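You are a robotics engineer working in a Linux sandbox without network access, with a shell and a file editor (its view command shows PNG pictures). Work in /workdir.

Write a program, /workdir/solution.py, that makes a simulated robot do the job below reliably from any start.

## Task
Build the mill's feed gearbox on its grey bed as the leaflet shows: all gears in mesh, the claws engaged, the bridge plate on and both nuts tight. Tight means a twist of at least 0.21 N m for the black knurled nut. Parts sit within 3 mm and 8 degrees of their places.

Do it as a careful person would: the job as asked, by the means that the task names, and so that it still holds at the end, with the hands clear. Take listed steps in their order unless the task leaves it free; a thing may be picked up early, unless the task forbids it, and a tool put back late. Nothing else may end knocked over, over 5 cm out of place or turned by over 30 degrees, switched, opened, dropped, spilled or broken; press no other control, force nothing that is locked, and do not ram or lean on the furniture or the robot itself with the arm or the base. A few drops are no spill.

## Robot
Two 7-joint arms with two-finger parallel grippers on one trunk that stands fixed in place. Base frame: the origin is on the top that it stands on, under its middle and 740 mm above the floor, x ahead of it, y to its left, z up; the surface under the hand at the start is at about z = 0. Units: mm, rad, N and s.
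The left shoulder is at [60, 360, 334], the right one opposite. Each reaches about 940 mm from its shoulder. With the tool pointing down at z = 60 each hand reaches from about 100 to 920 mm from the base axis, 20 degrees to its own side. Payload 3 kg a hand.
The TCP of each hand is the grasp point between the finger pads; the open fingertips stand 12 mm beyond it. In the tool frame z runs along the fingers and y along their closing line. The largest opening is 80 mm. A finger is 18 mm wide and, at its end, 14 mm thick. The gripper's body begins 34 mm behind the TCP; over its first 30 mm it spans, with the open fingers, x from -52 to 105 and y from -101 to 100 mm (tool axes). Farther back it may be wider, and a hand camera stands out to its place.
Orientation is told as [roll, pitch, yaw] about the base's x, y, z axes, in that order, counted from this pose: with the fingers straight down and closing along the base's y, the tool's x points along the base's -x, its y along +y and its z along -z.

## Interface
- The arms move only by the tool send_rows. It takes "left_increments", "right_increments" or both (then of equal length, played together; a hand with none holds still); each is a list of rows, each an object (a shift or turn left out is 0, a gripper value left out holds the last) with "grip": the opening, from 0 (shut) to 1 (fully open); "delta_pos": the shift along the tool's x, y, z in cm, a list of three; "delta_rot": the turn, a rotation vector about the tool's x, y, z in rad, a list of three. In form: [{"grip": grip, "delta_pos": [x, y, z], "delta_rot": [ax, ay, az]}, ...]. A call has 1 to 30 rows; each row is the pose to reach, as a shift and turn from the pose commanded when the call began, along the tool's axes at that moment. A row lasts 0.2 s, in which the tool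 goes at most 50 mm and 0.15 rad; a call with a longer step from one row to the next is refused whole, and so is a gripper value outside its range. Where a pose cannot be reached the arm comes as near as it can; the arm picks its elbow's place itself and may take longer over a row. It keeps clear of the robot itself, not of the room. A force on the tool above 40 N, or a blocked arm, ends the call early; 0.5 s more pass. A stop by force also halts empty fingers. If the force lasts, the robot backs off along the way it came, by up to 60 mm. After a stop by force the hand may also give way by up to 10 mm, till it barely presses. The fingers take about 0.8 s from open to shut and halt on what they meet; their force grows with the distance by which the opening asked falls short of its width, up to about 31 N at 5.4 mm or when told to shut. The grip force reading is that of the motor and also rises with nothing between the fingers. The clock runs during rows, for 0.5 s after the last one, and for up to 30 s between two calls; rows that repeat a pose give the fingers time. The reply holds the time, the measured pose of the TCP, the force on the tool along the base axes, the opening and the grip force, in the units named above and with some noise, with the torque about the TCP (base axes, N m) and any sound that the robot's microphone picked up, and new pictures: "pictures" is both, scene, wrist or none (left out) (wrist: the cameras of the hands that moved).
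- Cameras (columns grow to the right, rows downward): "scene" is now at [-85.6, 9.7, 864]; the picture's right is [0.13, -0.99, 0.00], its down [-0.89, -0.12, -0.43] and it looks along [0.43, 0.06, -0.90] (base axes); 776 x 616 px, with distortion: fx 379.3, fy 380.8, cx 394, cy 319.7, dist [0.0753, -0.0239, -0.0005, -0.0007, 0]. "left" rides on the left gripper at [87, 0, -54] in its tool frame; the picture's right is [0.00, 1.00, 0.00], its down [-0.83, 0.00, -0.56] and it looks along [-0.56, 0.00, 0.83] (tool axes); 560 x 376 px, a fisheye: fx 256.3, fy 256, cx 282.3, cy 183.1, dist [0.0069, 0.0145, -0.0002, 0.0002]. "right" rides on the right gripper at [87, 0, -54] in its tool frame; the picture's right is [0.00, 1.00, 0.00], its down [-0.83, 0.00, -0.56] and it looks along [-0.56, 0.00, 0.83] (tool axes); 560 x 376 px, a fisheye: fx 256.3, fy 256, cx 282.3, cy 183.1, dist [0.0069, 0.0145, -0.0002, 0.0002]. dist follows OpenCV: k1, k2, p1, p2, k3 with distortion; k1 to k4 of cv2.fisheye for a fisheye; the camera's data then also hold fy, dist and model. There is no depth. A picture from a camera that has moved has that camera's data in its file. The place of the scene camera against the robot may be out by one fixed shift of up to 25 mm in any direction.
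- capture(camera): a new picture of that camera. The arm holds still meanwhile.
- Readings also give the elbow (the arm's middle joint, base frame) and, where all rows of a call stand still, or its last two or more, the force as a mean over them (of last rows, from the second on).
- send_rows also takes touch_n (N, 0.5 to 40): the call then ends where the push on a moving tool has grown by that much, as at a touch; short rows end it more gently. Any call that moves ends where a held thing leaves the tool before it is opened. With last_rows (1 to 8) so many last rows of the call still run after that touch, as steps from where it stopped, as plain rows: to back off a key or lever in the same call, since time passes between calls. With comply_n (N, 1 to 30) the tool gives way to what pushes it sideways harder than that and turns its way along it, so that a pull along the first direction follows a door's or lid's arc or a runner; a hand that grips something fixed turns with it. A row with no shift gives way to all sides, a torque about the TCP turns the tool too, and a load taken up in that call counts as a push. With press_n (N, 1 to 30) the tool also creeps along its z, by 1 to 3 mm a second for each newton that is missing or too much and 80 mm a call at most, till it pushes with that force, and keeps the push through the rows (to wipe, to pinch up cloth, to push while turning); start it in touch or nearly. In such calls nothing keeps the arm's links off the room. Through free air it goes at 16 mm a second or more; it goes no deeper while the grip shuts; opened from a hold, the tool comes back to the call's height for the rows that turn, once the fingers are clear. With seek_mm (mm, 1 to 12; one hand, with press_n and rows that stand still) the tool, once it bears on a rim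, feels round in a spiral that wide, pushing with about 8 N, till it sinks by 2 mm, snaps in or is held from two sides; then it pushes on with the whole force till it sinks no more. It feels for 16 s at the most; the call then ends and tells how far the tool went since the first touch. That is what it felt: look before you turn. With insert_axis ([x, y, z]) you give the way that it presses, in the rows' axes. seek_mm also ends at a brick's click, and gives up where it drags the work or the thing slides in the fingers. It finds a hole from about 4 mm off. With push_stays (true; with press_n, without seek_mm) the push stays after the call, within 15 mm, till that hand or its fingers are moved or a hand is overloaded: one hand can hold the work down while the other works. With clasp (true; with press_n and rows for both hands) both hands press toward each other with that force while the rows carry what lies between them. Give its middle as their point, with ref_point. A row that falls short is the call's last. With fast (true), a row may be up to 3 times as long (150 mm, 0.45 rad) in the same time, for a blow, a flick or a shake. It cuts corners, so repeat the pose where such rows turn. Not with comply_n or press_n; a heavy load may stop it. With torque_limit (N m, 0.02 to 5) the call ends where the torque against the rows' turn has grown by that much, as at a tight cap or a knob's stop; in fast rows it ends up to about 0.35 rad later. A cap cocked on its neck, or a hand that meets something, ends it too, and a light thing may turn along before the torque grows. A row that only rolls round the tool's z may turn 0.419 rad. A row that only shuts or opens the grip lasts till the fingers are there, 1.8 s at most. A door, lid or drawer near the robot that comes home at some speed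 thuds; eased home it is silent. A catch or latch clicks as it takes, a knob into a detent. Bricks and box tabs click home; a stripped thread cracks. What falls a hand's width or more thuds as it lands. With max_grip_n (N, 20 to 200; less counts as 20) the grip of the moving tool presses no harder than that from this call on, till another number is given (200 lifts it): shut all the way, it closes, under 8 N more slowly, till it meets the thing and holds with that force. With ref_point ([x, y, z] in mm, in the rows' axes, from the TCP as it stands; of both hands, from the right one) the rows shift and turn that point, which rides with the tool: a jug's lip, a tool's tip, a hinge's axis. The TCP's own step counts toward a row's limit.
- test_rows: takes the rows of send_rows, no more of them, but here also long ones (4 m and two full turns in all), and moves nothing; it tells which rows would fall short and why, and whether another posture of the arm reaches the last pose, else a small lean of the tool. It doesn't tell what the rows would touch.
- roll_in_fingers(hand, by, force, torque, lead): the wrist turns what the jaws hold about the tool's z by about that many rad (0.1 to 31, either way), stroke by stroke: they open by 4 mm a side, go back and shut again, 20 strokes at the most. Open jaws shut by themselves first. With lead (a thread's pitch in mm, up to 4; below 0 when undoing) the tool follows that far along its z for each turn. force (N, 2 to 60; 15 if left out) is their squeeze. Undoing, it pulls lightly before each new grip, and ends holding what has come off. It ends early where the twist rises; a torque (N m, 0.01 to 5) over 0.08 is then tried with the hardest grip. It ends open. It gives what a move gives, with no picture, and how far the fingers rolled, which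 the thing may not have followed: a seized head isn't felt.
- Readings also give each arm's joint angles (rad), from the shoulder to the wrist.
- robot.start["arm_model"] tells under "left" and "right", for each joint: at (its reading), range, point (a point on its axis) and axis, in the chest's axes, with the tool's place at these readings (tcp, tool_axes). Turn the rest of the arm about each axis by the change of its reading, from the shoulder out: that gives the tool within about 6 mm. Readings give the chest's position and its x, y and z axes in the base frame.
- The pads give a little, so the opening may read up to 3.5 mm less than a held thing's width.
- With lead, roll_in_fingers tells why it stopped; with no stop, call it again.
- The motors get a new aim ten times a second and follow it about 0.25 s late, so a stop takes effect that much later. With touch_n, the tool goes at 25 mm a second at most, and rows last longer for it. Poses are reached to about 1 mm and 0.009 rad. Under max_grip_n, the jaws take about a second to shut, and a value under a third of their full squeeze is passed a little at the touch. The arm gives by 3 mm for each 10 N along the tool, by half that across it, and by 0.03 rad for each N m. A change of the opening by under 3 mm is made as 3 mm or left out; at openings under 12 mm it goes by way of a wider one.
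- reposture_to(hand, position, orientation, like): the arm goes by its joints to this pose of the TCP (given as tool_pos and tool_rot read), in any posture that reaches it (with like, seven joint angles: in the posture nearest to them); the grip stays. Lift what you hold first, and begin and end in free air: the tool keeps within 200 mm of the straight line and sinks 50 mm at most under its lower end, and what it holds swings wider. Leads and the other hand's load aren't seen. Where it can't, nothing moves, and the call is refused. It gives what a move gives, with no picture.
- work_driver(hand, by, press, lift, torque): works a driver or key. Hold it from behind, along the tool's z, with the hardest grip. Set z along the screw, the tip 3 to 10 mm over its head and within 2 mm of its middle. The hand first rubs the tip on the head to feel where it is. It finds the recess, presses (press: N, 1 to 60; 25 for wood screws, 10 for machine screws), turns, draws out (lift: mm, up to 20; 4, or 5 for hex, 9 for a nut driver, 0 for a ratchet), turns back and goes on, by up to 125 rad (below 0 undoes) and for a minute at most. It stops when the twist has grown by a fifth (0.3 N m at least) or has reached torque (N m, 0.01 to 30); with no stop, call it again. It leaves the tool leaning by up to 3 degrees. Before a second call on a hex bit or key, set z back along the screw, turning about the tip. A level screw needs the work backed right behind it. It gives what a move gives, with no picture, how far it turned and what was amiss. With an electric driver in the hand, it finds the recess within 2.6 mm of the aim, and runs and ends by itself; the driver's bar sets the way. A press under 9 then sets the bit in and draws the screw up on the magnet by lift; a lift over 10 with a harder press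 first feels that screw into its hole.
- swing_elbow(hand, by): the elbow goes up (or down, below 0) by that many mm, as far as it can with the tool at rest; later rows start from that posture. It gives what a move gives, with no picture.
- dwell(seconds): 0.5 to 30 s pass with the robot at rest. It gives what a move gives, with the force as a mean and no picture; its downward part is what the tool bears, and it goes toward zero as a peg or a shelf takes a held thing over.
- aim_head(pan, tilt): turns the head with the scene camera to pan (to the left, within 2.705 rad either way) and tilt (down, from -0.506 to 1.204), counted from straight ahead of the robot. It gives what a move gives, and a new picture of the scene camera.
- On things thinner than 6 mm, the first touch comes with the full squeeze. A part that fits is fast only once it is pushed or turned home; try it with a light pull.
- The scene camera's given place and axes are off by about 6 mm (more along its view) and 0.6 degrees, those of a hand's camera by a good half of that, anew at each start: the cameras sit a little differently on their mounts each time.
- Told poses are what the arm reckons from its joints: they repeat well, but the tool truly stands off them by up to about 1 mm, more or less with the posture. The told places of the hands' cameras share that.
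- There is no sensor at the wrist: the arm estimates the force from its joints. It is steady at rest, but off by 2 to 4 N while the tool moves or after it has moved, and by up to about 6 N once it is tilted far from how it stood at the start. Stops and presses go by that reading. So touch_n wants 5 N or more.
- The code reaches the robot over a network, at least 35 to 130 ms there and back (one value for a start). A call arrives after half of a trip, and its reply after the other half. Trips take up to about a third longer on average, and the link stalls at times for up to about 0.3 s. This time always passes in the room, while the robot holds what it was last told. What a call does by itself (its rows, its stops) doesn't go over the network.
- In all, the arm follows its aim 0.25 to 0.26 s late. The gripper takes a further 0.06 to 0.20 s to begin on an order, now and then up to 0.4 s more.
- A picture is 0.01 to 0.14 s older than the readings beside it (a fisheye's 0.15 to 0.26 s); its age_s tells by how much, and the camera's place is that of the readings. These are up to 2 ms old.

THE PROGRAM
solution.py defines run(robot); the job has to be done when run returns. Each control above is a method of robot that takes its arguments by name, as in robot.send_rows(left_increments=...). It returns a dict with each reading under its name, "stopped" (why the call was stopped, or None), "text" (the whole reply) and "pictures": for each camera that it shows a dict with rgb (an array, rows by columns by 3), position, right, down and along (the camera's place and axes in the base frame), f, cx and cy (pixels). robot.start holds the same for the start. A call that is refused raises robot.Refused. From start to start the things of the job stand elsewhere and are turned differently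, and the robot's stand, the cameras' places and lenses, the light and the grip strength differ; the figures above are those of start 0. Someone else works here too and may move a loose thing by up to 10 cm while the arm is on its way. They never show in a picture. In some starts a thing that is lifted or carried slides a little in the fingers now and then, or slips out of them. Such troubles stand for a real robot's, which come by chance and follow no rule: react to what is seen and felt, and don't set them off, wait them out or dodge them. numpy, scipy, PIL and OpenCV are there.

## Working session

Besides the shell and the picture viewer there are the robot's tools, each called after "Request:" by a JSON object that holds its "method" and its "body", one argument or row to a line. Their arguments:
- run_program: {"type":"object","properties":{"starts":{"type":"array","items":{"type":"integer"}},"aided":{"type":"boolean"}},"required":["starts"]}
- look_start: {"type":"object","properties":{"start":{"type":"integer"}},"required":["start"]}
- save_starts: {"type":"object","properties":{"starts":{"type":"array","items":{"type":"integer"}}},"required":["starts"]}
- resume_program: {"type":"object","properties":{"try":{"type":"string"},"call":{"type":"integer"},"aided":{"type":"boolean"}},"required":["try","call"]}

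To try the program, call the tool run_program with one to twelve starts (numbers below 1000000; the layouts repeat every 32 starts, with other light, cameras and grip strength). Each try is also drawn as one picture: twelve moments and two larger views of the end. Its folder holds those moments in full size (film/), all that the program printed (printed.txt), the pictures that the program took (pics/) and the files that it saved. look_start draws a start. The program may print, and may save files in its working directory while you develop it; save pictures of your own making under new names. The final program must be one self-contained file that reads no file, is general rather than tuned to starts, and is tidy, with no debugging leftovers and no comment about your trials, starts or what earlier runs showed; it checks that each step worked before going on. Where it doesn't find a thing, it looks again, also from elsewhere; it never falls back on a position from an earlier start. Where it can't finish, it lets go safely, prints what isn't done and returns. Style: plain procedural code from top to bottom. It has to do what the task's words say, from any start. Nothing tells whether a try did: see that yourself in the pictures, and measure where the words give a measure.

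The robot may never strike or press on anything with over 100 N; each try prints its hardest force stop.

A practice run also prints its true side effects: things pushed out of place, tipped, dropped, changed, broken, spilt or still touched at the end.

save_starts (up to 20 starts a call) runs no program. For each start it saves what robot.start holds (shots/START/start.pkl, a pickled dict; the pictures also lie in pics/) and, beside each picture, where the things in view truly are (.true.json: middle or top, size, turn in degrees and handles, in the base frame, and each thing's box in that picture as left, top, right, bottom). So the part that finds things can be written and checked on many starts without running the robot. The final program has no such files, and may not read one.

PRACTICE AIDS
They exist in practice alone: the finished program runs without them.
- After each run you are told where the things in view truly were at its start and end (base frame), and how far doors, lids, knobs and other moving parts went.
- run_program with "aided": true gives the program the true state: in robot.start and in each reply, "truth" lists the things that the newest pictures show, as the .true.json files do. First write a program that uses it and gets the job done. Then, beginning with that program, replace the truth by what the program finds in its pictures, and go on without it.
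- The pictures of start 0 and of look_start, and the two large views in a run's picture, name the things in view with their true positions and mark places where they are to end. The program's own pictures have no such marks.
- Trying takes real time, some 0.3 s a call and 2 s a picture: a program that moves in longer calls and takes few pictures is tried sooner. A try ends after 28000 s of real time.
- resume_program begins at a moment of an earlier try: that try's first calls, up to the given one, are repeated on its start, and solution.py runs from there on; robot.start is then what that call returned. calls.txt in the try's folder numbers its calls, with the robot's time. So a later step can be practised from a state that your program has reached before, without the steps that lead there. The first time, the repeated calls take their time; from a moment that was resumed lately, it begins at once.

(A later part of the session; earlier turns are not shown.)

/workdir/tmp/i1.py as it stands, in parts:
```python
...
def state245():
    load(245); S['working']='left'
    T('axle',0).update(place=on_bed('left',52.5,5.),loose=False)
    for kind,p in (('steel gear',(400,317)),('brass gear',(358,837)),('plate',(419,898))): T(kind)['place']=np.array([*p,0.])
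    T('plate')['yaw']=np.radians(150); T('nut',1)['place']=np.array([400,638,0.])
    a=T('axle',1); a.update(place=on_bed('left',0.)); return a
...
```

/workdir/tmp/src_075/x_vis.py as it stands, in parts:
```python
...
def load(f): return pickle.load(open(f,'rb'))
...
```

```bash
cd /workdir && sed -n '/^def identify/,/^def straight_edges/p;/^def likely_places/,/^def look_closely/p;/^def examine/,$p' src/f_refind.py | grep -n "" | grep "DBG"; sed -n '/^def finish/,/^def settle/p;/^def fetch/,/^def plan_afresh/p' src/g_steps.py; python3 - <<'EOF'
import pickle,numpy as np
S=pickle.load(open('/workdir/tmp/state245.pkl','rb')); C=S['clutter']
for p in ((550,397),(588,352),(623,417),(556,410),(500,400),(520,560),(480,260)):
    d=np.hypot(*(C[:,:2]-p).T); print(p,'nearest %.0f'%d.min(),'top within 15: %.0f'%C[d<15,2].max(initial=0),'within 40: %.0f'%C[d<40,2].max(initial=0))
EOF
```

```text
22:            log('      try lean %.2f yaw %.2f floor %.0f' % (trial['lean'], trial['yaw'], floor), middle_of(fitted[-1][0]), 'filled %.2f' % filled, np.array([score for _, score in fitted]), np.array(edges), 'spread %.1f' % spread, '=> %.2f' % fits[-1][0])  #DBG
46:    D['map'] = (now, before, scores)  #DBG
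58:    for score, found in fits: log('   CANDIDATE', thing['kind'], near, '%.2f' % score, middle_of(found), 'lean %.2f yaw %.2f' % (found['lean'], found['yaw']), 'truly', lost_truth(thing))  #DBG
69:        D['tag'] = 'search_' + thing['kind'][:5]; D['info'] = dict(thing)  #DBG
76:            D['tag'] = 'close_' + thing['kind'][:5]; D['info'] = dict(thing, near=place)  #DBG
92:    log('   fit', thing['kind'], found['place'], 'moved', found['place'] - thing['place'], '%.2f' % (found['yaw'] - thing['yaw']), 'score %.2f' % score, 'truth %.1f' % terr(found, S['reading'].get('truth')))  #DBG
def finish(hand, thing, step, likely):
    """Feels how high a part sits on its pin, or screws a nut down. One that is above its seat is to be taken again,
    and one that is not there is looked for."""
    kind, along, seat = step
    z = seat if kind == 'plate' else run_down(thing, step, likely) if kind == 'nut' else feel_height(hand, thing, step, likely)
    if z < seat - 6:
        thing.update(place=on_bed(hand, along), lean=0., failed=set())
        find_again(thing)
    else:
        loose = z > seat + 2.5
        thing.update(place=on_bed(hand, along, z if loose else seat), yaw=S['bed'][hand][2], lean=0., loose=loose)


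def settle(hand, thing, step):
def fetch(step, parts, aside=False):
    """Makes one try at one of these parts: it goes to its seat, or to a handier place. One that has gone astray
    comes first, since it may be in the way. Tells whether the step is done."""
    astray = [thing for thing in parts if thing['lean'] or thing['place'][2] > STAND_FLOOR]
    plan = best_plan(step, astray) or best_plan(step, parts)
    if plan is None:
        if not any(drag(step, thing) for thing in parts):
            plan_afresh(step, parts)
        return False
    _, thing, hand, grip, direct = plan
    log(step, hand, grip['name'], thing['place'], 'lean %.2f' % thing['lean'], 'cost %.1f' % plan[0], direct, 't', S['reading']['t'])  #DBG
    fallen = thing['lean'] > 0
    try:
        if not pick(thing, hand, grip) and is_on_pin(thing):
            settle(hand, thing, step)
        if S['held'] and direct and not aside:
            set_in(hand, step)
        if S['held']:
            put_down(hand)
            if fallen:
                find_again(thing)
    except Dropped:
        print('The %s slipped from the fingers.' % thing['kind'])
        place, S['held'] = place_of(hand, S['held']['foot']), None
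        log('DROPPED', thing['kind'], place, S['reading']['t'], S['reading']['stopped'])  #DBG
        thing.update(place=at_height(place, 0.), lean=0., failed=set())
        set_opening(hand, grip['width'] + RELEASE_ROOM)
        rise(hand)
        if apart(place, on_bed(hand, step[1])) < 25 and thing['kind'] != 'plate':
            settle(hand, thing, step)
        else:
            find_again(thing)
    return not thing['loose']


def plan_afresh(step, parts):
(550, 397) nearest 3 top within 15: 50 within 40: 85
(588, 352) nearest 4 top within 15: 97 within 40: 143
(623, 417) nearest 2 top within 15: 155 within 40: 190
(556, 410) nearest 5 top within 15: 62 within 40: 97
(500, 400) nearest 36 top within 15: 0 within 40: 16
(520, 560) nearest 16 top within 15: 0 within 40: 39
(480, 260) nearest 123 top within 15: 0 within 40: 0
```

```bash
cd /workdir; cat src/f_refind.py
```

```text
# ---------------------------------------------------------------- keeping track of the parts

def shift_thing(thing, place, yaw):
    spin = wrap(yaw - thing['yaw'], np.pi)
    if thing['kind'] == 'stand':
        for axle in S['things']:
            if axle['kind'] == 'axle' and axle['loose'] and axle['place'][2] == STAND_FLOOR:
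                axle.update(place=place + turn(UP, spin) @ (axle['place'] - thing['place']), failed=set())
    thing.update(place=place, yaw=thing['yaw'] + spin, failed=set())


def follow_moves(view):
    """Takes note of loose things near the hand that no longer stand where they stood."""
    for thing in S['things']:
        if not thing['loose'] or thing['lean'] or thing['place'][2] > 0 or apart(thing['place'], camera_place(view)[0]) > 270:
            continue
        others, grid = [other for other in others_than(thing) if other['kind'] != 'axle'], floor_grid(thing['place'], 130, 130, 2.)
        here = best_spot([view], thing['kind'], grid, others, thing['place'])
        if here[0] < .25 and all(shows(view, thing['place'] + z * UP, 15.) for z in (10., height_of(thing['kind']))):
            score, place, yaw = best_spot([view], thing['kind'], grid, others)
            log('   gone', thing['kind'], thing['place'], '%.2f' % here[0], '-> %.2f' % score, place, 'err %.1f' % terr(thing, S['reading'].get('truth')))  #DBG
            if score > max(.33, 2 * here[0]):
                log('   MOVED', thing['kind'], 'err %.1f' % terr(dict(thing, place=place), S['reading'].get('truth')))  #DBG
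                shift_thing(thing, place, yaw)


def posed(thing, middle, yaw, lean):
    """A copy of a round thing in that attitude, resting on the level of that point with its middle over it."""
    copy = dict(thing, place=np.zeros(3), yaw=yaw, lean=lean)
    rest = THINGS[thing['kind']]['lying'][0] if is_lying(copy) else height_of(thing['kind']) if lean else 0.
    return dict(copy, place=middle + at_height(-middle_of(copy), rest))


def silhouette(view, thing):
    mask = np.zeros(view['open'].shape, np.float32)
    pieces = [cloud(thing)] if is_flat(thing['kind']) else [
        thing['place'] + np.vstack([radius * RING + z * UP for z in ends]) @ axes_of(thing).T for radius, *ends in shell(thing['kind'])]
    for points in pieces:
        cv2.fillConvexPoly(mask, cv2.convexHull(np.int32(project(view, points) * 4)), 1, shift=2)
    return mask


def evidence_of(view, thing):
    """How much each pixel looks like this part, and whether it counts: flat things are a background, others hide it."""
    coloured = np.minimum(2 * likeness(view, THINGS[thing['kind']]['colour']), 1)
    evidence, weight = np.maximum(coloured, .6 - 1.2 * likeness(view, 'mat')), view['open'].copy()
    for other in others_than(thing):
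        covered = cv2.dilate(silhouette(view, other), np.ones((5, 5))) > 0
        if is_flat(other['kind']):
            evidence[covered] = (coloured * (1 - likeness(view, THINGS[other['kind']]['colour'])))[covered]
        else:
            weight[covered] = 0
    return evidence, weight


def shape_scores(view, evidence, weight, thing, shifts):
    """How well the pixels that look like a part fill its silhouette, and no more, with the part shifted by each of these."""
    inside = silhouette(view, thing)
    wider = cv2.dilate(inside, np.ones((9, 9)))
    x, y, width, height = cv2.boundingRect(np.uint8(wider))
    if min(width, height) < 10:
        return np.zeros(len(shifts))
    middle = project(view, middle_of(thing)[None])
    corners = project(view, middle_of(thing) + shifts) - middle + (x, y)
    means = []
    for mask in (inside, wider - inside):
        mask = mask[y:y + height, x:x + width]
        total, seen = (sample(cv2.matchTemplate(image, mask, cv2.TM_CCORR), corners) for image in (evidence * weight, weight))
        means.append(total / np.maximum(seen, .5 * mask.sum() + 1))
    return means[0] - means[1]


def fit_attitude(view, thing, reach=6.):
    """Fits a round thing's place, and its yaw if it lies, to its edges. Returns the fitted copy and its score."""
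    place, score = fit_edges([view], thing, LEVEL, reach)
    best = dict(thing, place=place)
    for step in (.12, .04) if is_lying(thing) else ():
        middle = middle_of(best)
        for yaw in best['yaw'] + step * np.array([-2, -1, 1, 2]):
            trial = dict(best, yaw=yaw)
            trial['place'] = trial['place'] + middle - middle_of(trial)
            place, trial_score = fit_edges([view], trial, LEVEL, 1.)
            if trial_score > score:
                best, score = dict(trial, place=place), trial_score
    return best, score


def floor_under(points):
    return np.max([(thing['place'][2] + height_of(thing['kind'])) * footprint(thing, points, 0.)
                   for thing in S['things'] if is_flat(thing['kind'])], 0)


def identify(views, thing, near, reach):
    """How a round part lies within reach of this point, as a score and a fitted copy."""
    shape, around = THINGS[thing['kind']], floor_grid((0, 0), reach, reach, 2.).reshape(-1, 3)
    groups = [[(0., 0.)], [(yaw, np.pi / 2 - shape['lying'][1]) for yaw in ALL_YAWS[6:18]]]
    if not shape.get('reversible'):
        groups += [[(0., np.pi)], [(yaw + np.pi, lean) for yaw, lean in groups[1]]]
    seen, fits = [(view, *evidence_of(view, thing)) for view in views], []
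    floors = floor_under(near + around)
    for floor in np.unique(floors):
        shifts = around[floors == floor]
        for group in groups:
            trials = []
            for yaw, lean in group:
                trial = posed(thing, at_height(near, floor), yaw, lean)
                scores = np.mean([shape_scores(*sight, trial, shifts) for sight in seen], 0)
                trials.append((scores.max(), dict(trial, place=trial['place'] + shifts[scores.argmax()])))
            filled, trial = max(trials, key=lambda entry: entry[0])
            fitted = [fit_attitude(view, trial) for view in views]
            spread = np.ptp([middle_of(fit) for fit, _ in fitted], axis=0).max()
            edges = [(score - .3) * len(outline(fit, camera_place(view)[0])[0]) / 120 for view, (fit, score) in zip(views, fitted)]
            fits.append((filled + np.mean(edges) - .015 * spread - .035 * trial['lean'], fitted[-1][0]))
            log('      try lean %.2f yaw %.2f floor %.0f' % (trial['lean'], trial['yaw'], floor), middle_of(fitted[-1][0]), 'filled %.2f' % filled, np.array([score for _, score in fitted]), np.array(edges), 'spread %.1f' % spread, '=> %.2f' % fits[-1][0])  #DBG
    return max(fits, key=lambda entry: entry[0])


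def straight_edges(view, centre):
    """For each straight edge near a point, the ray to its middle and the normal of the plane in which the camera sees it."""
    eye, axes = camera_place(view)
    colours = sample(view['colours'], project(view, centre + floor_grid((0, 0), 90, 90, .5) @ axes.T))
    edges = []
    for channel in cv2.split(np.uint8(np.clip(110 + colours * (110, 330, 330), 0, 255))):
        lines = cv2.createLineSegmentDetector(quant=1.).detect(channel)[0]
        for ends in [] if lines is None else lines.reshape(-1, 2, 2):
            rays = centre - eye + (ends[:, ::-1] / 2 - 90) @ axes[:, :2].T
            if apart(*ends) > 30:
                edges.append((rays.mean(0), unit(np.cross(*rays))))
    return edges


def axle_lines(views, near):
    """Every line, as a point and a direction, on which an axle near this point would show one of the edges in both views."""
    (eye, _), (other_eye, _) = map(camera_place, views)
    edges, other_edges = (straight_edges(view, near + 35 * UP) for view in views)
    lines = []
    for ray, normal in edges:
        for _, other_normal in other_edges:
            line = np.cross(normal, other_normal)
            point = eye + ray * ((other_eye - eye) @ other_normal) / (ray @ other_normal)
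            if np.linalg.norm(line) > .25 and abs(unit(line)[2]) > .17 and apart(point, near) < 70 and -10 < point[2] < 105:
                lines += [(point + np.linalg.solve([normal, other_normal, line], (side, other_side, 0.)), unit(line * line[2]))
                          for side in (-5., 5.) for other_side in (-5., 5.)]
    return lines


def find_axle_in_stand(views, axle, near):
    """Fits an axle that stands or leans in the stand's hole nearest to this point. Returns a score and a fitted copy."""
    stand = next(thing for thing in S['things'] if thing['kind'] == 'stand')
    holes = [at_height(stand['place'] + along * heading(stand['yaw']), STAND_FLOOR) for along in STAND_PLACES]
    hole, fits = min(holes, key=lambda hole: apart(hole, near)), [(0., axle)]
    if apart(hole, near) > 30 or any(np.linalg.norm(other['place'] - hole) < 10 for other in others_than(axle) if other['kind'] == 'axle'):
        return fits[0]
    for lean, yaw in [(0., 0.)] + [(lean, yaw) for lean in np.linspace(.07, STAND_PLAY, 4) for yaw in ALL_YAWS]:
        trial = dict(axle, place=hole, yaw=yaw, lean=lean)
        trial['place'], score = fit_edges(views, dict(trial, kind='axle in its hole'), LEVEL, 3.)
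        top = 2 * middle_of(trial) - trial['place']
        if all(sample(view['colours'], project(view, top[None]))[0, 0] > 0 for view in views):
            fits.append((score + .04 * (not lean), trial))
    return max(fits, key=lambda fit: fit[0])


def find_raised_axle(views, axle, near):
    """An axle that stands or leans mirrors the mat, so it is known by its edges alone. Returns a score and a fitted copy."""
    lines = axle_lines(views, near) if len(views) == 2 else []
    if not lines:
        return 0., axle
    points, directions = np.array(lines)[:, None].transpose(2, 0, 1, 3)
    points, sides = points + np.arange(-72., 73., 2.)[:, None] * directions, []
    for view in views:
        across, free = unit(np.cross(directions, points - camera_place(view)[0])), dict(view, open=evidence_of(view, axle)[1])
        for side in (across, -across):
            strength = np.cumsum(edge_strength(free, project(view, points + 4.4 * side), project(view, points + 5.6 * side)), 1)
            sides.append((strength[:, 36:] - strength[:, :-36]) / 36)
    feet = points[:, :-36] - directions
    scores = np.sqrt(np.min(sides, 0) * np.mean(sides, 0)) * (np.abs(feet[..., 2] - 15) < 17)
    fits = []
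    for index in np.argsort(-scores.max(1))[:6]:
        line = directions[index, 0]
        trial = dict(axle, place=feet[index, scores[index].argmax()], yaw=bearing(line), lean=np.arccos(line[2]))
        trials = [(trial, [line], 8.)]
        if trial['lean'] < .17:
            middle = middle_of(trial)
            trials = [(dict(axle, place=at_height(middle, floor), lean=0.), LEVEL, 3.) for floor in (floor_under(middle), STAND_FLOOR)]
        for trial, *search in trials:
            place, score = fit_edges(views, trial, *search)
            fits.append((scores[index].max() + score - (.33 if trial['lean'] else .19), dict(trial, place=place)))
    return max(fits, key=lambda fit: fit[0])


def likely_places(views, thing):
    """Places that now look like a part of that kind and did not at first, the likeliest first."""
    kind, home = thing['kind'], at_height(thing['place'], 0.)
    grid = floor_grid((270, S['bed'][S['working']][1]), 420, KIT_REACH + 340, 3.)
    size = max(min(max(shell(kind))[0], 14.), 6.)
    total, weight = np.zeros((2,) + grid.shape[:2], np.float32)
    for view in views:
        evidence, counts = evidence_of(view, thing)
        pixels = project(view, grid + size * UP)
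        share = sample(counts, pixels) * np.float32(400 / np.maximum(np.linalg.norm(grid - camera_place(view)[0], axis=2), 300)) ** 6
        total += share * sample(evidence, pixels)
        weight += share
    radius = np.linalg.norm(floor_grid((0, 0), 51, 51, 3.), axis=2)
    now = total / (weight + .05)
    scores = mean_over(now, radius < size) - mean_over(now, (radius > 36) & (radius < 51))
    before = cv2.dilate(1 - np.minimum(2 * mosaic(S['views'], 'mat', grid, 4.), 1), np.ones((3, 3)))
    for first in S['stock']:
        before[footprint(first, grid, 10 + height_of(first['kind']) / 2)] = 0
    scores -= .7 * mean_over(before, radius < size) + np.linalg.norm(grid - home, axis=2) / 2500
    D['map'] = (now, before, scores)  #DBG
    return [place for score, place, _ in peaks(scores, grid, 3, 45.) if score > .12]


def look_closely(place):
    """Up to two close pictures of a place from different sides."""
    views = []
    for hand in sorted(S['hands'], key=lambda hand: abs(apart(place, shoulder(hand)) - 480) - 100 * (hand == S['working'])):
        points = obstacles(hand, None)
        for tilt in (0., .35, .7):
            ways = ways_to(hand, points, place, tool_axes(0., tilt).T @ (-50 * np.sin(tilt), 0., -105.), 90., tilt, ALL_YAWS)
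            for _ in range(2):
                ways = [way for way in ways if all(abs(wrap(yaw_of(way[2]) - yaw_of(view['axes']))) > 1. for view in views)]
                if come_over(hand, ways):
                    move(hand, at_height(S['aim'][hand][0], 105.), width=80., rest=2)
                    views.append(look(hand))
                if len(views) == 2:
                    return views
    return views


def look_about(point):
    hand, views = S['working'], []
    line = point - shoulder(hand)
    for inward in (0., -.35, .35):
        if travel(hand, *around_shoulder(hand, SIDE[hand] * bearing(line) + inward, np.clip(np.hypot(*line[:2]) + 40, 380, 600), 260., .4)):
            views.append(look(hand))
    return views


def find_plate(views, plate):
    score, place, yaw = best_spot(views, 'plate', floor_grid(plate['place'], 260, 260, 2.), others_than(plate))
    log('   PLATE', score, place, yaw, lost_truth(plate))  #DBG
    if score > .4:
        plate.update(place=place, yaw=yaw, failed=set())
    return score > .4


def examine(views, thing, near, least_score):
    """How a part is placed near this point, as a fitted copy, or None where it does not show clearly enough."""
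    fits = [identify(views, thing, near, 46.)]
    if apart(middle_of(fits[0][1]), near) > 25:
        fits = [identify(views, thing, at_height(middle_of(fits[0][1]), 0.), 20.)]
    if thing['kind'] == 'axle':
        fits += [find_axle_in_stand(views, thing, near), find_raised_axle(views, thing, near)]
    for score, found in fits: log('   CANDIDATE', thing['kind'], near, '%.2f' % score, middle_of(found), 'lean %.2f yaw %.2f' % (found['lean'], found['yaw']), 'truly', lost_truth(thing))  #DBG
    clear = [(fit_edges(views, found, LEVEL, 2.)[1] - .15 * (rank == 2), found) for rank, (score, found) in enumerate(fits) if score > least_score]
    return max(clear, key=lambda fit: fit[0], default=(0., None))[1]


def find_again(thing):
    """Looks for a part that is not as it was: at its last place, close by and all over the bench,
    and then once more for a fainter likeness."""
    rise(S['working'])
    set_opening(S['working'], 80.)
    for stage, least_score in [(stage, least_score) for least_score in (.55, .32) for stage in range(3)]:
        D['tag'] = 'search_' + thing['kind'][:5]; D['info'] = dict(thing)  #DBG
        views = [] if stage == 0 else look_about(thing['place']) if stage == 1 else look_over_bench()
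        if thing['kind'] == 'plate':
            if views and find_plate(views, thing):
                return
            continue
        for place in likely_places(views, thing) if views else [at_height(middle_of(thing), 0.)]:
            D['tag'] = 'close_' + thing['kind'][:5]; D['info'] = dict(thing, near=place)  #DBG
            close = look_closely(place)
            found = close and examine(close, thing, place, least_score)
            if found:
                thing.update(found, failed=set())
                return
    raise Stuck('the %s was not found again' % thing['kind'])


def measure(view, thing):
    """Measures a part's place closely, unless it sits on a pin. Tells whether it is there."""
    if thing['kind'] == 'plate':
        return fit_plate(view, thing)
    if is_on_pin(thing):
        return True
    found, score = fit_attitude(view, thing, 11. if thing['lean'] else 6.)
    log('   fit', thing['kind'], found['place'], 'moved', found['place'] - thing['place'], '%.2f' % (found['yaw'] - thing['yaw']), 'score %.2f' % score, 'truth %.1f' % terr(found, S['reading'].get('truth')))  #DBG
    if score < .4 or (thing['place'][2] == 0 and identify([view], thing, thing['place'], 14.)[1]['lean']):
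        return False
    thing.update(found)
    return True
```

```bash
cd /workdir; cat src/g_steps.py
```

```text
# ---------------------------------------------------------------- picking up

def make_grip(width, tilt, foot, later, spin=0., askew=0., risk=0.):
    """A grip tells the part's width, the hand's tilt, where the part's foot is in the tool's axes, the hand's tilt and
    the part's lean when it is put down again, how far the part's yaw is ahead of the hand's once the fingers are shut,
    by how much the fingers turn the part as they shut, a cost for how unsure it is, and the span that the open fingers must clear."""
    return dict(width=width, tilt=tilt, foot=foot, later=later, spin=spin, askew=askew, risk=risk + 10 * abs(askew),
                span=width / np.cos(askew) + 18 * np.tan(abs(askew)))


def least_height(tilt):
    """The height of the TCP at which the finger tips, the plug or the camera come close to what the part rests on."""
    sin, cos = np.sin(tilt), np.cos(tilt)
    return max(1.5 + 9 * abs(sin) + 12 * cos, 5 + 52 * sin - 44 * cos, 5 - 106 * sin - 42 * cos)


def standing_grips(thing, tilt):
    """Tilted fingers reach as far down as straight ones. A tall part can also be taken by its very top,
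    one that is hard to reach by the fingers' foremost corners, and the plate anywhere near its middle."""
    kind, sin, cos = thing['kind'], abs(np.sin(tilt)), np.cos(tilt)
    holds = [(width, height, 0., 0., 0.) for width, height, steepest in THINGS[kind]['grips'] if abs(tilt) <= steepest]
    width, height, _ = THINGS[kind]['grips'][0]
    if height_of(kind) > 40 and abs(tilt) < .4:
        holds.append((width, height_of(kind) + 3, 0., 0., 12.))
    if height_of(kind) > 40 and tilt > .75:
        holds.append((width, height - 4, -7., 0., 7.))
    if kind in SMALL_PARTS and -.5 < tilt < 0:
        holds.append((width, height - 4, 10., 0., 7.))
    if kind == 'plate' and holds:
        holds = [(width, height, ahead, spin, .08 * abs(ahead)) for ahead in np.arange(-60., 61., 20.) for spin in (0., np.pi)]
    return [make_grip(width, tilt, tool_axes(0., tilt).T @ (ahead - max(12 * sin - 9 * cos, 0), 0.,
                                                            -max(height + 9 * sin + 12 * cos - 12, least_height(tilt))),
                      (tilt, 0.), spin, risk=risk)
            for width, height, ahead, spin, risk in holds]


def lying_grips(thing, tilt):
    """A part that lies or leans is taken by its sides or its ends, if need be askew. Where the hand can tilt far enough,
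    as with its camera dipped toward the part's top, it stands the part up; else it lays it flat elsewhere."""
    shape, lean, length = THINGS[thing['kind']], thing['lean'], height_of(thing['kind'])
    girth, height, _ = max(shape['grips'])
    height, flat = min(height, length - 4), np.pi / 2 - shape['lying'][1]
    sides = [(girth, length, along, way) for along in {height, max(height - 25, length / 2)} for way in (0., np.pi)]
    ends = [(length, girth, length / 2, way) for way in (-np.pi / 2, np.pi / 2) if lean == flat]
    holds = [(width, along, spin, askew, tilt, flat) for width, across, along, spin in sides + ends
             for askew in (0., .3, -.3, .6, -.6) if abs(askew) < .6 * np.arctan2(across, width) and (lean > 1 or not askew)]
    holds += [(girth, height, spin, 0., hand_tilt, 0.) for hand_tilt in (tilt, *(() if tilt else DIPS)) for spin in (0., np.pi)]
    grips = []
    for width, along, spin, askew, hand_tilt, later_lean in holds:
        line, yaw = axes_of(thing)[:, 2], thing['yaw'] - spin + askew
        axes, later_tilt = tool_axes(yaw, hand_tilt), hand_tilt + np.cos(spin) * (later_lean - lean)
        lift = max(least_height(hand_tilt) - shape['lying'][0] - along * line[2], max(shell(thing['kind']))[0] - 28, 0)
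        back = abs(np.sin(spin)) * (12 * np.sin(hand_tilt) + 9 * np.cos(hand_tilt) - 8)
        foot = axes.T @ -(along * line + lift * UP + back * heading(yaw))
        if lift < 11 + 2 * abs(hand_tilt) and -.45 < later_tilt < 1.4 and min(foot[2], foot[2] + length * line @ axes[:, 2]) > -30:
            grips.append(make_grip(width, hand_tilt, foot, (later_tilt, later_lean), spin, askew, .08 * abs(foot[0])))
    return grips


def leaning_grips(thing, tilt):
    """An axle that leans, as in its hole, is also taken from other sides: the fingers set it straight
    as far as it leans toward one of them."""
    grips = lying_grips(thing, tilt) if thing['lean'] > STAND_PLAY else []
    for spin in ALL_YAWS[::2]:
        kept, lost = thing['lean'] * np.cos(spin), thing['lean'] * abs(np.sin(spin))
        grips += [dict(grip, tilt=tilt, spin=spin, span=grip['span'] + 2 * lost * height_of('axle'), risk=grip['risk'] + 20 * lost)
                  for grip in standing_grips(thing, tilt - kept)[:1] if lost < .36]
    return grips


def upturned_grips(thing, tilt):
    """A steeply tilted hand can tip a part that is upside down onto its side; else it can only put it elsewhere."""
    radius, bottom, top = max(shell(thing['kind']))
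    height = height_of(thing['kind'])
    foot = (-max(12 * np.sin(tilt) - 9 * np.cos(tilt), 0), 0., height - max(height - (bottom + top) / 2 + 3, least_height(tilt)))
    later = (max(tilt - np.pi / 2, -.4 - radius / 130), np.pi / 2) if tilt > .8 else (tilt, np.pi)
    return [make_grip(2 * radius - .5, tilt, tool_axes(0., tilt).T @ foot, later)]


def grips_for(thing, tilt):
    """All grips in that tilt, with a name, the fingers' opening, and how far aslant and aside the hand comes down.
    Where it cannot choose its yaw, the fingers may come down barely opened. For a part that stands on the mat a tilted hand
    may come down aslant, and one finger may rake a small part to the hand's middle."""
    lean = thing['lean']
    maker = standing_grips if not lean else leaning_grips if lean < .8 else lying_grips if is_lying(thing) else upturned_grips
    entries = [(FINGER_ROOM, 0., 0.)]
    if has_direction(thing):
        entries.append((NARROW_ROOM, 0., 0.))
    elif thing['place'][2] == 0:
        slants = (0., .45 * np.sign(tilt)) if abs(tilt - .1) > .5 else (0.,)
        asides = (0., -22., 22.) if thing['kind'] in SMALL_PARTS else (0.,)
        entries = [(50. if aside else FINGER_ROOM, slant, aside) for slant in slants for aside in asides]
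    return [dict(grip, opening=grip['span'] + room, slant=slant, aside=aside,
                 risk=grip['risk'] + 6 * (room < FINGER_ROOM) + 8 * bool(slant) + 14 * bool(aside),
                 name=(grip['tilt'], grip['spin'], grip['askew'], grip['width'] + room, round(grip['foot'][0]), slant, aside))
            for grip in maker(thing, tilt) for room, slant, aside in entries]


def has_direction(thing):
    return thing['kind'] == 'plate' or is_lying(thing)


def ways_to_part(hand, points, thing, grip):
    yaws = [thing['yaw'] - grip['spin'] + grip['askew']] if has_direction(thing) else ALL_YAWS
    return ways_to(hand, points, thing['place'], grip['foot'] + (0., grip['aside'], 0.), grip['opening'], grip['tilt'], yaws, grip['slant'])


def ways_to_seat(hand, points, step, grip):
    (kind, along, seat), (tilt, lean) = step, grip['later']
    if lean or (abs(tilt) > .4 and kind == 'nut') or (step, hand, tilt) in S['unreached']:
        return []
    yaws = [S['bed'][hand][2] - grip['spin']] if kind == 'plate' else ALL_YAWS
    return ways_to(hand, points, on_bed(hand, along, seat), grip['foot'], grip['width'] + RELEASE_ROOM, tilt, yaws)


def best_plan(step, parts, after=()):
    """The easiest way to get one of these parts for a step, now or after other steps,
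    as (cost, part, hand, grip, whether it can go straight to its seat)."""
    choices = [(hand, thing, obstacles(hand, thing, after)) for hand in S['hands'] for thing in parts]
    plans = []
    for tilt in TILTS:
        for hand, thing, points in choices:
            for grip in grips_for(thing, tilt):
                at_part = [] if (hand, grip['name']) in thing['failed'] else ways_to_part(hand, points, thing, grip)
                if at_part:
                    at_seat = ways_to_seat(hand, points, step, grip)
                    cost = at_part[0][0] + grip['risk'] + sum(5 + 10 * (name[1] == grip['spin']) for _, name in thing['failed'])
                    cost += min(at_seat[0][0], DETOUR_COST) / 2 if at_seat else DETOUR_COST * (1 + grip['later'][1])
                    plans.append((cost, thing, hand, grip, bool(at_seat)))
        if plans and min(plan[0] for plan in plans) < .5 * DETOUR_COST + 14 * abs(tilt):
            break
    return min(plans, key=lambda plan: plan[0], default=None)


def rule_out(thing, hand, grip):
    thing['failed'].add((hand, grip['name']))


def aim_at(thing, hand, grip):
    """Goes to a part, measures it and brings the hand right over it. Returns the TCP's place in that grip,
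    or None where the way is barred or the part is not as was thought."""
    planned = dict(thing)
    if not come_over(hand, ways_to_part(hand, obstacles(hand, thing), thing, grip), grip['slant']):
        rule_out(thing, hand, grip)
        return None
    set_opening(hand, grip['opening'] or 40.)
    D['tag'] = 'high_' + thing['kind'][:5]; D['info'] = dict(thing)  #DBG
    follow_moves(look(hand))
    if apart(thing['place'], planned['place']) > 12:
        return None
    z = min(top_of(thing) + (100 if thing['kind'] == 'plate' else 45), APPROACH_HEIGHT)
    move(hand, above(*S['aim'][hand], z, grip['slant']))
    if S['reading']['stopped']:
        rule_out(thing, hand, grip)
        return None
    D['tag'] = 'low_' + thing['kind'][:5]; D['info'] = dict(thing)  #DBG
    if not measure(look(hand), thing):
        failed = thing['failed'] | {(hand, grip['name'])}
        find_again(thing)
        if apart(thing['place'], planned['place']) < 12:
            thing['failed'] = failed
        return None
    if abs(wrap(thing['yaw'] - planned['yaw'])) > .3:
        return None
    axes = turn(UP, thing['yaw'] - planned['yaw']) @ S['aim'][hand][1]
    grasp = thing['place'] - axes @ (grip['foot'] + (0., grip['aside'], 0.))
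    move(hand, above(grasp, axes, z, grip['slant']), axes)
    return grasp


def close_on(hand, grasp, top, grip):
    """Lowers the open fingers round a part, a little to one side where they touch something, and shuts them."""
    axes = S['aim'][hand][1]
    for shift in (0., .9, -.9, 1.8, -1.8):
        goal = grasp + shift * axes[:, 1]
        move(hand, above(goal, axes, max(top + 17, BED_TOP + 16, grasp[2] + 4), grip['slant']))
        if S['reading']['stopped']:
            break
        arrived = move(hand, goal, step=3., touch_n=8) or pose(hand)[0][2] < grasp[2] + 2
        if not arrived: log('   TOUCHED', shift, pose(hand)[0] - grasp, bool(S['reading']['stopped']))  #DBG
        if arrived:
            set_opening(hand, 0.)
            log('   grip', hand, 'width', opening(hand), pose(hand)[0] - grasp)  #DBG
            return grip['width'] - 5 < opening(hand) < grip['width'] + 2.5
        if not S['reading']['stopped']:
            break
        move(hand, at_height(pose(hand)[0], pose(hand)[0][2] + 4))
    return False


def pick(thing, hand, grip):
    """Takes a part. Tells whether the hand holds it."""
    grasp = aim_at(thing, hand, grip)
    if grasp is None:
        return False
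    gripped = close_on(hand, grasp, top_of(thing), grip)
    pos, axes = pose(hand)
    missed = opening(hand) < 3
    if gripped:
        foot = axes.T @ (thing['place'] - pos)
        foot[1] = 0. if grip['askew'] else grip['foot'][1]
        S['held'] = dict(grip, thing=thing, hand=hand, width=opening(hand), foot=foot, points=(cloud(thing)[::7] - pos) @ axes)
    else:
        log('   PICK FAILED', pose(hand)[0] - grasp, S['reading']['stopped'], opening(hand))  #DBG
        rule_out(thing, hand, grip)
        set_opening(hand, grip['opening'])
    move(hand, above(*S['aim'][hand], APPROACH_HEIGHT, grip['slant']))
    if missed:
        find_again(thing)
    return gripped


# ---------------------------------------------------------------- dragging

def foot_under_tips(kind, tilt, offset=0.):
    """Where a part's foot is in the tool's axes when the finger tips rest on its top, that far from its middle."""
    return (-9 * np.sign(tilt), 0., 12.) - tool_axes(0., tilt).T @ (offset, 0., height_of(kind))


def dragging_grips(thing, tilt):
    """The shut finger tips rest on the top of a wide part, at its middle or near its hub's rim."""
    kind = thing['kind']
    holds = ([(0., spin) for spin in ALL_YAWS[::6]] if kind == 'plate' else
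             [(offset, 0.) for offset in {0., np.sign(tilt) * (THINGS[kind]['body'][-1][0] - 4)}])
    return [dict(make_grip(0., tilt, foot_under_tips(kind, tilt, offset), None, spin), opening=0., slant=0., aside=0., name=('drag', spin, tilt, offset))
            for offset, spin in holds]


def best_drag(step, thing, hand, points, pos, axes):
    """The shift, free for the part and for the hand in that pose, after which the part is easiest to take, or None."""
    home, edge = thing['place'], cloud(thing)[::5, :2]
    tree, shifts = KDTree(np.vstack([cloud(other) for other in others_than(thing)] + [S['clutter']])[:, :2]), []
    for direction in RING[::3]:
        for distance in np.arange(5., 61., 5.):
            shift = distance * direction
            if tree.query(edge + shift[:2])[0].min() < 4 or gaps(points, pos + shift, axes, 0.).min() <= 0 or not posture(hand, pos + shift, axes):
                break
            if distance in (15, 30, 60):
                thing['place'] = home + shift
                plan = best_plan(step, [thing])
                shifts += [(plan[0] + distance / 10, shift)] if plan else []
    thing['place'] = home
    return min(shifts, key=lambda entry: entry[0], default=(0., None))[1]


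def drag(step, thing):
    """Slides a wide, low part that no grip fits to a place where one does. Tells whether there was a way to try."""
    if thing['lean'] or thing['kind'] not in ('plate', 'steel gear', 'brass gear', 'cream gear'):
        return False
    for tilt, hand in [(tilt, hand) for tilt in TILTS for hand in S['hands']]:
        points = obstacles(hand, thing)
        for grip in dragging_grips(thing, tilt):
            ways = [] if (hand, grip['name']) in thing['failed'] else ways_to_part(hand, points, thing, grip)
            if not ways or best_drag(step, thing, hand, points, *ways[0][1:]) is None:
                continue
            log('DRAG', thing['kind'], thing['place'], hand, grip['name'], 'cost %.1f' % ways[0][0], 't', S['reading']['t'])  #DBG
            spot = aim_at(thing, hand, grip)
            shift = None if spot is None else best_drag(step, thing, hand, points, spot, S['aim'][hand][1])
            if shift is not None:
                set_opening(hand, 0.)
                move(hand, spot + 15 * UP)
                move(hand, spot - 4 * UP, step=1., touch_n=6)
                log('   on top', pose(hand)[0] - spot, S['reading'][hand + '_wrist_force'], 'shift', shift)  #DBG
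                move(hand, rest=3, press_n=DRAG_PRESS, insert_axis=downward(hand))
                log('   pressed', pose(hand)[0] - spot, S['reading'][hand + '_wrist_force'])  #DBG
< truncated lines 266-351 >
    return True


def slide_on(hand, step):
    """Lowers the held part, feeling for its hole where it meets a rim and turning it where teeth or claws meet end on.
    Tells whether it is far enough on to be let go; one that has slid down in the fingers seems a little high."""
    kind, along, seat = step
    goal, foot, axes = on_bed(hand, along, seat), S['held']['foot'], S['aim'][hand][1]
    points, (lowest, highest, angles) = obstacles(hand, S['held']['thing']), TURNS.get(kind, (0., 0., ()))
    turns = [turn(UP, angle) @ axes for angle in angles if can_turn(hand, points, step, S['held'], angle)]
    carry(hand, foot, at_height(goal, entry_height(step) + 12))
    felt_at = []
    while True:
        z = lower(hand, foot, goal, seat - 1.5)
        high, vain = z > seat + MOST_SLIDE, sum(abs(height - z) < 2 for height in felt_at)
        if turns and (lowest < z - seat < highest or high and vain):
            clear = at_height(goal, max(z + 3, seat + highest + 1))
            carry(hand, foot, clear)
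            carry(hand, foot, clear, turns.pop(0))
        elif high and vain < 2 and len(felt_at) < 4:
            felt_at.append(z)
            goal = feel_for_hole(hand)
            carry(hand, foot, goal + UP)
        else:
            return not high or z < entry_height(step) - 12


def longest_stroke(hand, nut, step, grip):
    """Brings the hand over a stud. Returns its axes before and after the longest stroke that it has room for, and the angle."""
    place, axes, points, limits = on_bed(hand, step[1], STUD_TOP + 10), S['aim'][hand][1], obstacles(hand, nut), []
    carry(hand, grip['foot'], place)
    for way in (1, -1):
        turns = [turn(UP, angle) @ axes for angle in way * np.arange(.25, 1.51, .25) if can_turn(hand, points, step, grip, angle)]
        while turns and not can_reach(hand, *[(place - turned @ grip['foot'], turned) for turned in turns]):
            turns.pop()
        limits.append(turns[-1] if turns else axes)
    return *limits, wrap(yaw_of(limits[0]) - yaw_of(limits[1]))


def stroke(hand, foot, axes):
    """Turns the nut till the hand has these axes, following the thread down."""
    pos, before = S['aim'][hand]
    carry(hand, foot, pos + before @ foot - wrap(yaw_of(before) - yaw_of(axes)) * THREAD_LEAD * UP, axes)
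    log('   stroke %.2f' % wrap(yaw_of(before) - yaw_of(pose(hand)[1])), pose(hand)[0], (S['reading']['stopped'] or '')[:40], S['reading'][hand + '_wrist_force'], S['reading'][hand + '_torque'], S['reading'][hand + '_grasp_force'])  #DBG


def start_nut(hand, step):
    """Sets the held nut on its stud, turns it once and pulls lightly. Tells whether the thread has caught."""
    goal, foot = on_bed(hand, step[1], STUD_TOP + 10), S['held']['foot']
    first, last, sweep = longest_stroke(hand, S['held']['thing'], step, S['held'])
    if sweep < LEAST_STROKE:
        S['unreached'].add((step, hand, S['held']['later'][0]))
        return False
    for _ in range(4):
        carry(hand, foot, goal)
        carry(hand, foot, goal, first)
        if lower(hand, foot, goal, STUD_TOP - 4, 1.) > STUD_TOP + 1:
            goal = at_height(feel_for_hole(hand), goal[2])
        stroke(hand, foot, last)
        pos = pose(hand)[0]
        caught = not move(hand, pos + 6 * UP, step=.7, touch_n=10)
        log('   pull', caught, pose(hand)[0] - pos, S['reading'][hand + '_wrist_force'])  #DBG
        if caught:
            move(hand, pos)
            return True
    return False


def tighten(hand, sweep):
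    """Turns on in small steps. A free nut follows the fingers; a tight one forces them apart over the corners of its knurl.
    Returns how often it did, and the twist at each step."""
    slips, twists, narrowest, (pos, first) = 0, [], opening(hand), S['aim'][hand]
    for angle in np.arange(.09, sweep, .09):
        move(hand, pos, turn(UP, -angle) @ first)
        twists.append(twist_on(hand))
        if opening(hand) > narrowest + .4:
            slips, narrowest = slips + 1, opening(hand)
        narrowest = min(narrowest, opening(hand))
    log('   tighten', slips, 'grip', S['reading'][hand + '_grasp_force'], 'torque', np.percentile(twists, [10, 50, 90]), np.array(twists))  #DBG
    return slips, twists


def come_to_nut(nut, step):
    """Brings an open hand over a nut on its stud, as upright as it can. Returns the hand, its grip and its longest stroke."""
    for tilt in TILTS[:4]:
        grip = standing_grips(nut, tilt)[0]
        for hand in sorted(S['hands'], key=lambda hand: hand != S['working']):
            if come_over(hand, ways_to_seat(hand, obstacles(hand, nut), step, grip)):
                set_opening(hand, grip['width'] + RELEASE_ROOM)
                first, last, sweep = longest_stroke(hand, nut, step, grip)
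                if sweep > LEAST_STROKE:
                    return hand, grip, first, last, sweep
    raise Stuck('no hand has room to turn the nut')


def run_down(nut, step, z):
    """Runs a nut down its stud from that height, stroke by stroke, and tightens it. Its twist is what the latest steps read
    at their peaks, over what the open hand reads. Returns the height at which it ends, or zero where the fingers do not find it."""
    _, along, seat = step
    hand, grip, first, last, sweep = come_to_nut(nut, step)
    z, slips, there, idle, twists, nut['twist'] = min(z, STUD_TOP - 1.5), 0, True, [], [], 0.
    log('   run down', hand, grip['tilt'], 'sweep %.2f' % sweep, 'from %.1f' % z, 't', S['reading']['t'])  #DBG
    for _ in np.arange(0., 60., sweep):
        carry(hand, grip['foot'], on_bed(hand, along, max(z, seat)), first)
        idle.append(twist_on(hand))
        move(hand, width=0., rest=4, max_grip_n=NUT_GRIP)
        there = opening(hand) > grip['width'] - 5
        if there and z > seat + .3:
            stroke(hand, grip['foot'], last)
        elif there:
            more_slips, more_twists = tighten(hand, sweep)
            slips, twists = slips + more_slips, twists + more_twists
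            nut['twist'] = np.percentile(twists[-30:], 90) - np.mean(idle)
        z -= wrap(yaw_of(first) - yaw_of(pose(hand)[1])) * THREAD_LEAD
        set_opening(hand, grip['width'] + RELEASE_ROOM)
        idle.append(twist_on(hand))
        if slips >= 4 and nut['twist'] >= LEAST_TWIST or not there:
            break
    log('   turned to %.1f' % z, slips, there, nut['twist'], np.array(idle))  #DBG
    move(hand, rest=1, max_grip_n=200)
    rise(hand)
    if there and slips < 4:
        raise Stuck('the nut does not get tight')
    return seat if there else 0.


def height_on_pin(hand, thing, step):
    """Looks at a step's pin from close by. Returns the height of the part's foot on it, or None if it is not there."""
    kind, along, seat = step
    middle, reach = (seat + entry_height(step)) / 2, (entry_height(step) - seat) / 2 + 2
    over = on_bed(hand, along, max(seat + height_of(kind) + 35, STUD_TOP + 30))
    if not come_over(hand, ways_to(hand, obstacles(hand, thing), over, np.zeros(3), 80., .2, ALL_YAWS)):
        return None
    move(hand, over, width=80., rest=2)
    D['tag'] = 'pin_' + kind[:5]; D['info'] = dict(thing)  #DBG
    view = look(hand)
    trial = dict(thing, place=on_bed(hand, along, middle), yaw=0., lean=0.)
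    trial['place'], score = fit_edges([view], trial, [UP], reach)
    inner, outer, top = THINGS[kind]['face']
    face = sample(likeness(view, THINGS[kind]['colour']), project(view, trial['place'] + top * UP + (inner + outer) / 2 * RING))
    log('   ON PIN', kind, trial['place'], '%.2f %.2f' % (score, face.mean()), tr(over, kind))  #DBG
    return trial['place'][2] if score > .45 and face.mean() > .1 else None


def feel_height(hand, thing, step, likely):
    """Sets the finger tips on a part, astride its pin. Returns the height of its foot, or the likely one where the hand has no room."""
    kind, along, seat = step
    goal, points = on_bed(hand, along, seat), obstacles(hand, thing)
    width = 0. if kind == 'axle' else sum(radius for radius, _ in THINGS[kind]['rims'][-2:])
    for tilt in TILTS:
        foot = foot_under_tips(kind, tilt)
        if come_over(hand, ways_to(hand, points, goal, foot, width, tilt, ALL_YAWS)):
            set_opening(hand, width)
            carry(hand, foot, at_height(goal, entry_height(step) + 4))
            z = lower(hand, foot, goal, seat - 7)
            log('   FELT', kind, 'tilt', tilt, '%.1f' % (z - seat), 'likely %.1f' % (likely - seat))  #DBG
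            if width:
                set_opening(hand, width + RELEASE_ROOM)
            rise(hand)
            return z
    return likely


def finish(hand, thing, step, likely):
    """Feels how high a part sits on its pin, or screws a nut down. One that is above its seat is to be taken again,
    and one that is not there is looked for."""
    kind, along, seat = step
    z = seat if kind == 'plate' else run_down(thing, step, likely) if kind == 'nut' else feel_height(hand, thing, step, likely)
    if z < seat - 6:
        thing.update(place=on_bed(hand, along), lean=0., failed=set())
        find_again(thing)
    else:
        loose = z > seat + 2.5
        thing.update(place=on_bed(hand, along, z if loose else seat), yaw=S['bed'][hand][2], lean=0., loose=loose)


def settle(hand, thing, step):
    """Looks whether a part that was lost over its pin has fallen onto it."""
    z = height_on_pin(hand, thing, step)
    if z is None:
        find_again(thing)
    else:
        finish(hand, thing, step, z)


def set_in(hand, step):
    """Takes the held part to its place, brings it home and lets go. Where it can't, the part is still held."""
    held = S['held']
    if not come_over(hand, ways_to_seat(hand, obstacles(hand, held['thing']), step, held)):
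        S['unreached'].add((step, hand, held['later'][0]))
    elif start_nut(hand, step) if step[0] == 'nut' else slide_on(hand, step):
        z = place_of(hand, held['foot'])[2]
        let_go(hand)
        finish(hand, held['thing'], step, z)
    else:
        rise(hand)


# ---------------------------------------------------------------- the job

def loose_parts(kind):
    return [thing for thing in S['things'] if thing['kind'] == kind and thing['loose']]


def fetch(step, parts, aside=False):
    """Makes one try at one of these parts: it goes to its seat, or to a handier place. One that has gone astray
    comes first, since it may be in the way. Tells whether the step is done."""
    astray = [thing for thing in parts if thing['lean'] or thing['place'][2] > STAND_FLOOR]
    plan = best_plan(step, astray) or best_plan(step, parts)
    if plan is None:
        if not any(drag(step, thing) for thing in parts):
            plan_afresh(step, parts)
        return False
    _, thing, hand, grip, direct = plan
    log(step, hand, grip['name'], thing['place'], 'lean %.2f' % thing['lean'], 'cost %.1f' % plan[0], direct, 't', S['reading']['t'])  #DBG
    fallen = thing['lean'] > 0
    try:
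        if not pick(thing, hand, grip) and is_on_pin(thing):
            settle(hand, thing, step)
        if S['held'] and direct and not aside:
            set_in(hand, step)
        if S['held']:
            put_down(hand)
            if fallen:
                find_again(thing)
    except Dropped:
        print('The %s slipped from the fingers.' % thing['kind'])
        place, S['held'] = place_of(hand, S['held']['foot']), None
        log('DROPPED', thing['kind'], place, S['reading']['t'], S['reading']['stopped'])  #DBG
        thing.update(place=at_height(place, 0.), lean=0., failed=set())
        set_opening(hand, grip['width'] + RELEASE_ROOM)
        rise(hand)
        if apart(place, on_bed(hand, step[1])) < 25 and thing['kind'] != 'plate':
            settle(hand, thing, step)
        else:
            find_again(thing)
    return not thing['loose']


def plan_afresh(step, parts):
    """Forgets the ways that failed with these parts, to try them once more."""
    if not any(thing['failed'] for thing in parts):
        raise Stuck('no way to take the ' + step[0])
    for thing in parts:
        thing['failed'] = set()
    S['unreached'].clear()


def make_room():
    """Moves those parts to an open place that the growing gearbox would keep the hand from."""
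    last_steps = {step[0]: number for number, step in enumerate(STEPS) if step[0] != 'axle'}
    for kind, number in last_steps.items():
        for thing in loose_parts(kind):
            for _ in range(20):
                later = best_plan(STEPS[number], [thing], STEPS[:number])
                if not later or later[0] > 1.5 * DETOUR_COST: log('later', kind, thing['place'], later and later[0])  #DBG
                if later and later[0] < 1.5 * DETOUR_COST:
                    break
                if best_plan(STEPS[number], [thing]):
                    fetch(STEPS[number], [thing], aside=True)
                elif not drag(STEPS[number], thing):
                    break


def check_nuts():
    """Looks at the finished gearbox once more. Tells whether both nuts show on their studs and are tight."""
    views = look_about(on_bed(S['working'], BED_MIDDLE))
    nuts = [thing for thing in S['things'] if thing['kind'] == 'nut']
    print('The nuts took twists of %.2f and %.2f N m.' % tuple(nut['twist'] for nut in nuts))
    return all(nut['twist'] >= LEAST_TWIST and any(fit_edges([view], nut, LEVEL, 2.)[1] > .2 for view in views) for nut in nuts)


def clear_hands():
    hand = S['working']
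    if S['held']:
        try:
            put_down(hand)
        except (Stuck, Dropped):
            if S['held']:
                lower(hand, np.zeros(3), pose(hand)[0], 14.)
                let_go(hand)
    if hand:
        withdraw(hand)
        rise(hand, 280.)


def begin(robot):
    S.clear()
    S.update(robot=robot, reading=robot.start, model=robot.start['arm_model'], chest=np.array(robot.start['chest position']),
             mount={hand: MOUNT for hand in HANDS}, mat={}, bed={}, views=[], things=[], working=None,
             hands=[], clutter=np.zeros((0, 3)), held=None, unreached=set())
    S['aim'] = {hand: pose(hand) for hand in HANDS}


def run(robot):
    begin(robot)
    D['aided'] = 'truth' in robot.start and D['held']  #DBG
    to_do = list(STEPS)
    try:
        survey()
        take_stock()
        map_clutter()
        save('survey')  #DBG
        while to_do:
            if len(STEPS) - len(to_do) in (0, len(AXLE_PLACES)):
                make_room()
            if not any(fetch(to_do[0], loose_parts(to_do[0][0])) for _ in range(40)):
                raise Stuck('the %s could not be set in' % to_do[0][0])
            to_do.pop(0)
            save('step%d' % (len(STEPS) - len(to_do)))  #DBG
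        print('The gearbox is built.' if check_nuts() else 'Not done: a nut is out of sight or not tight.')
    except (Stuck, robot.Refused) as trouble:
        print('Stopped: %s. Not done: %s.' % (trouble, ', '.join(kind for kind, _, _ in to_do)))
    clear_hands()
```

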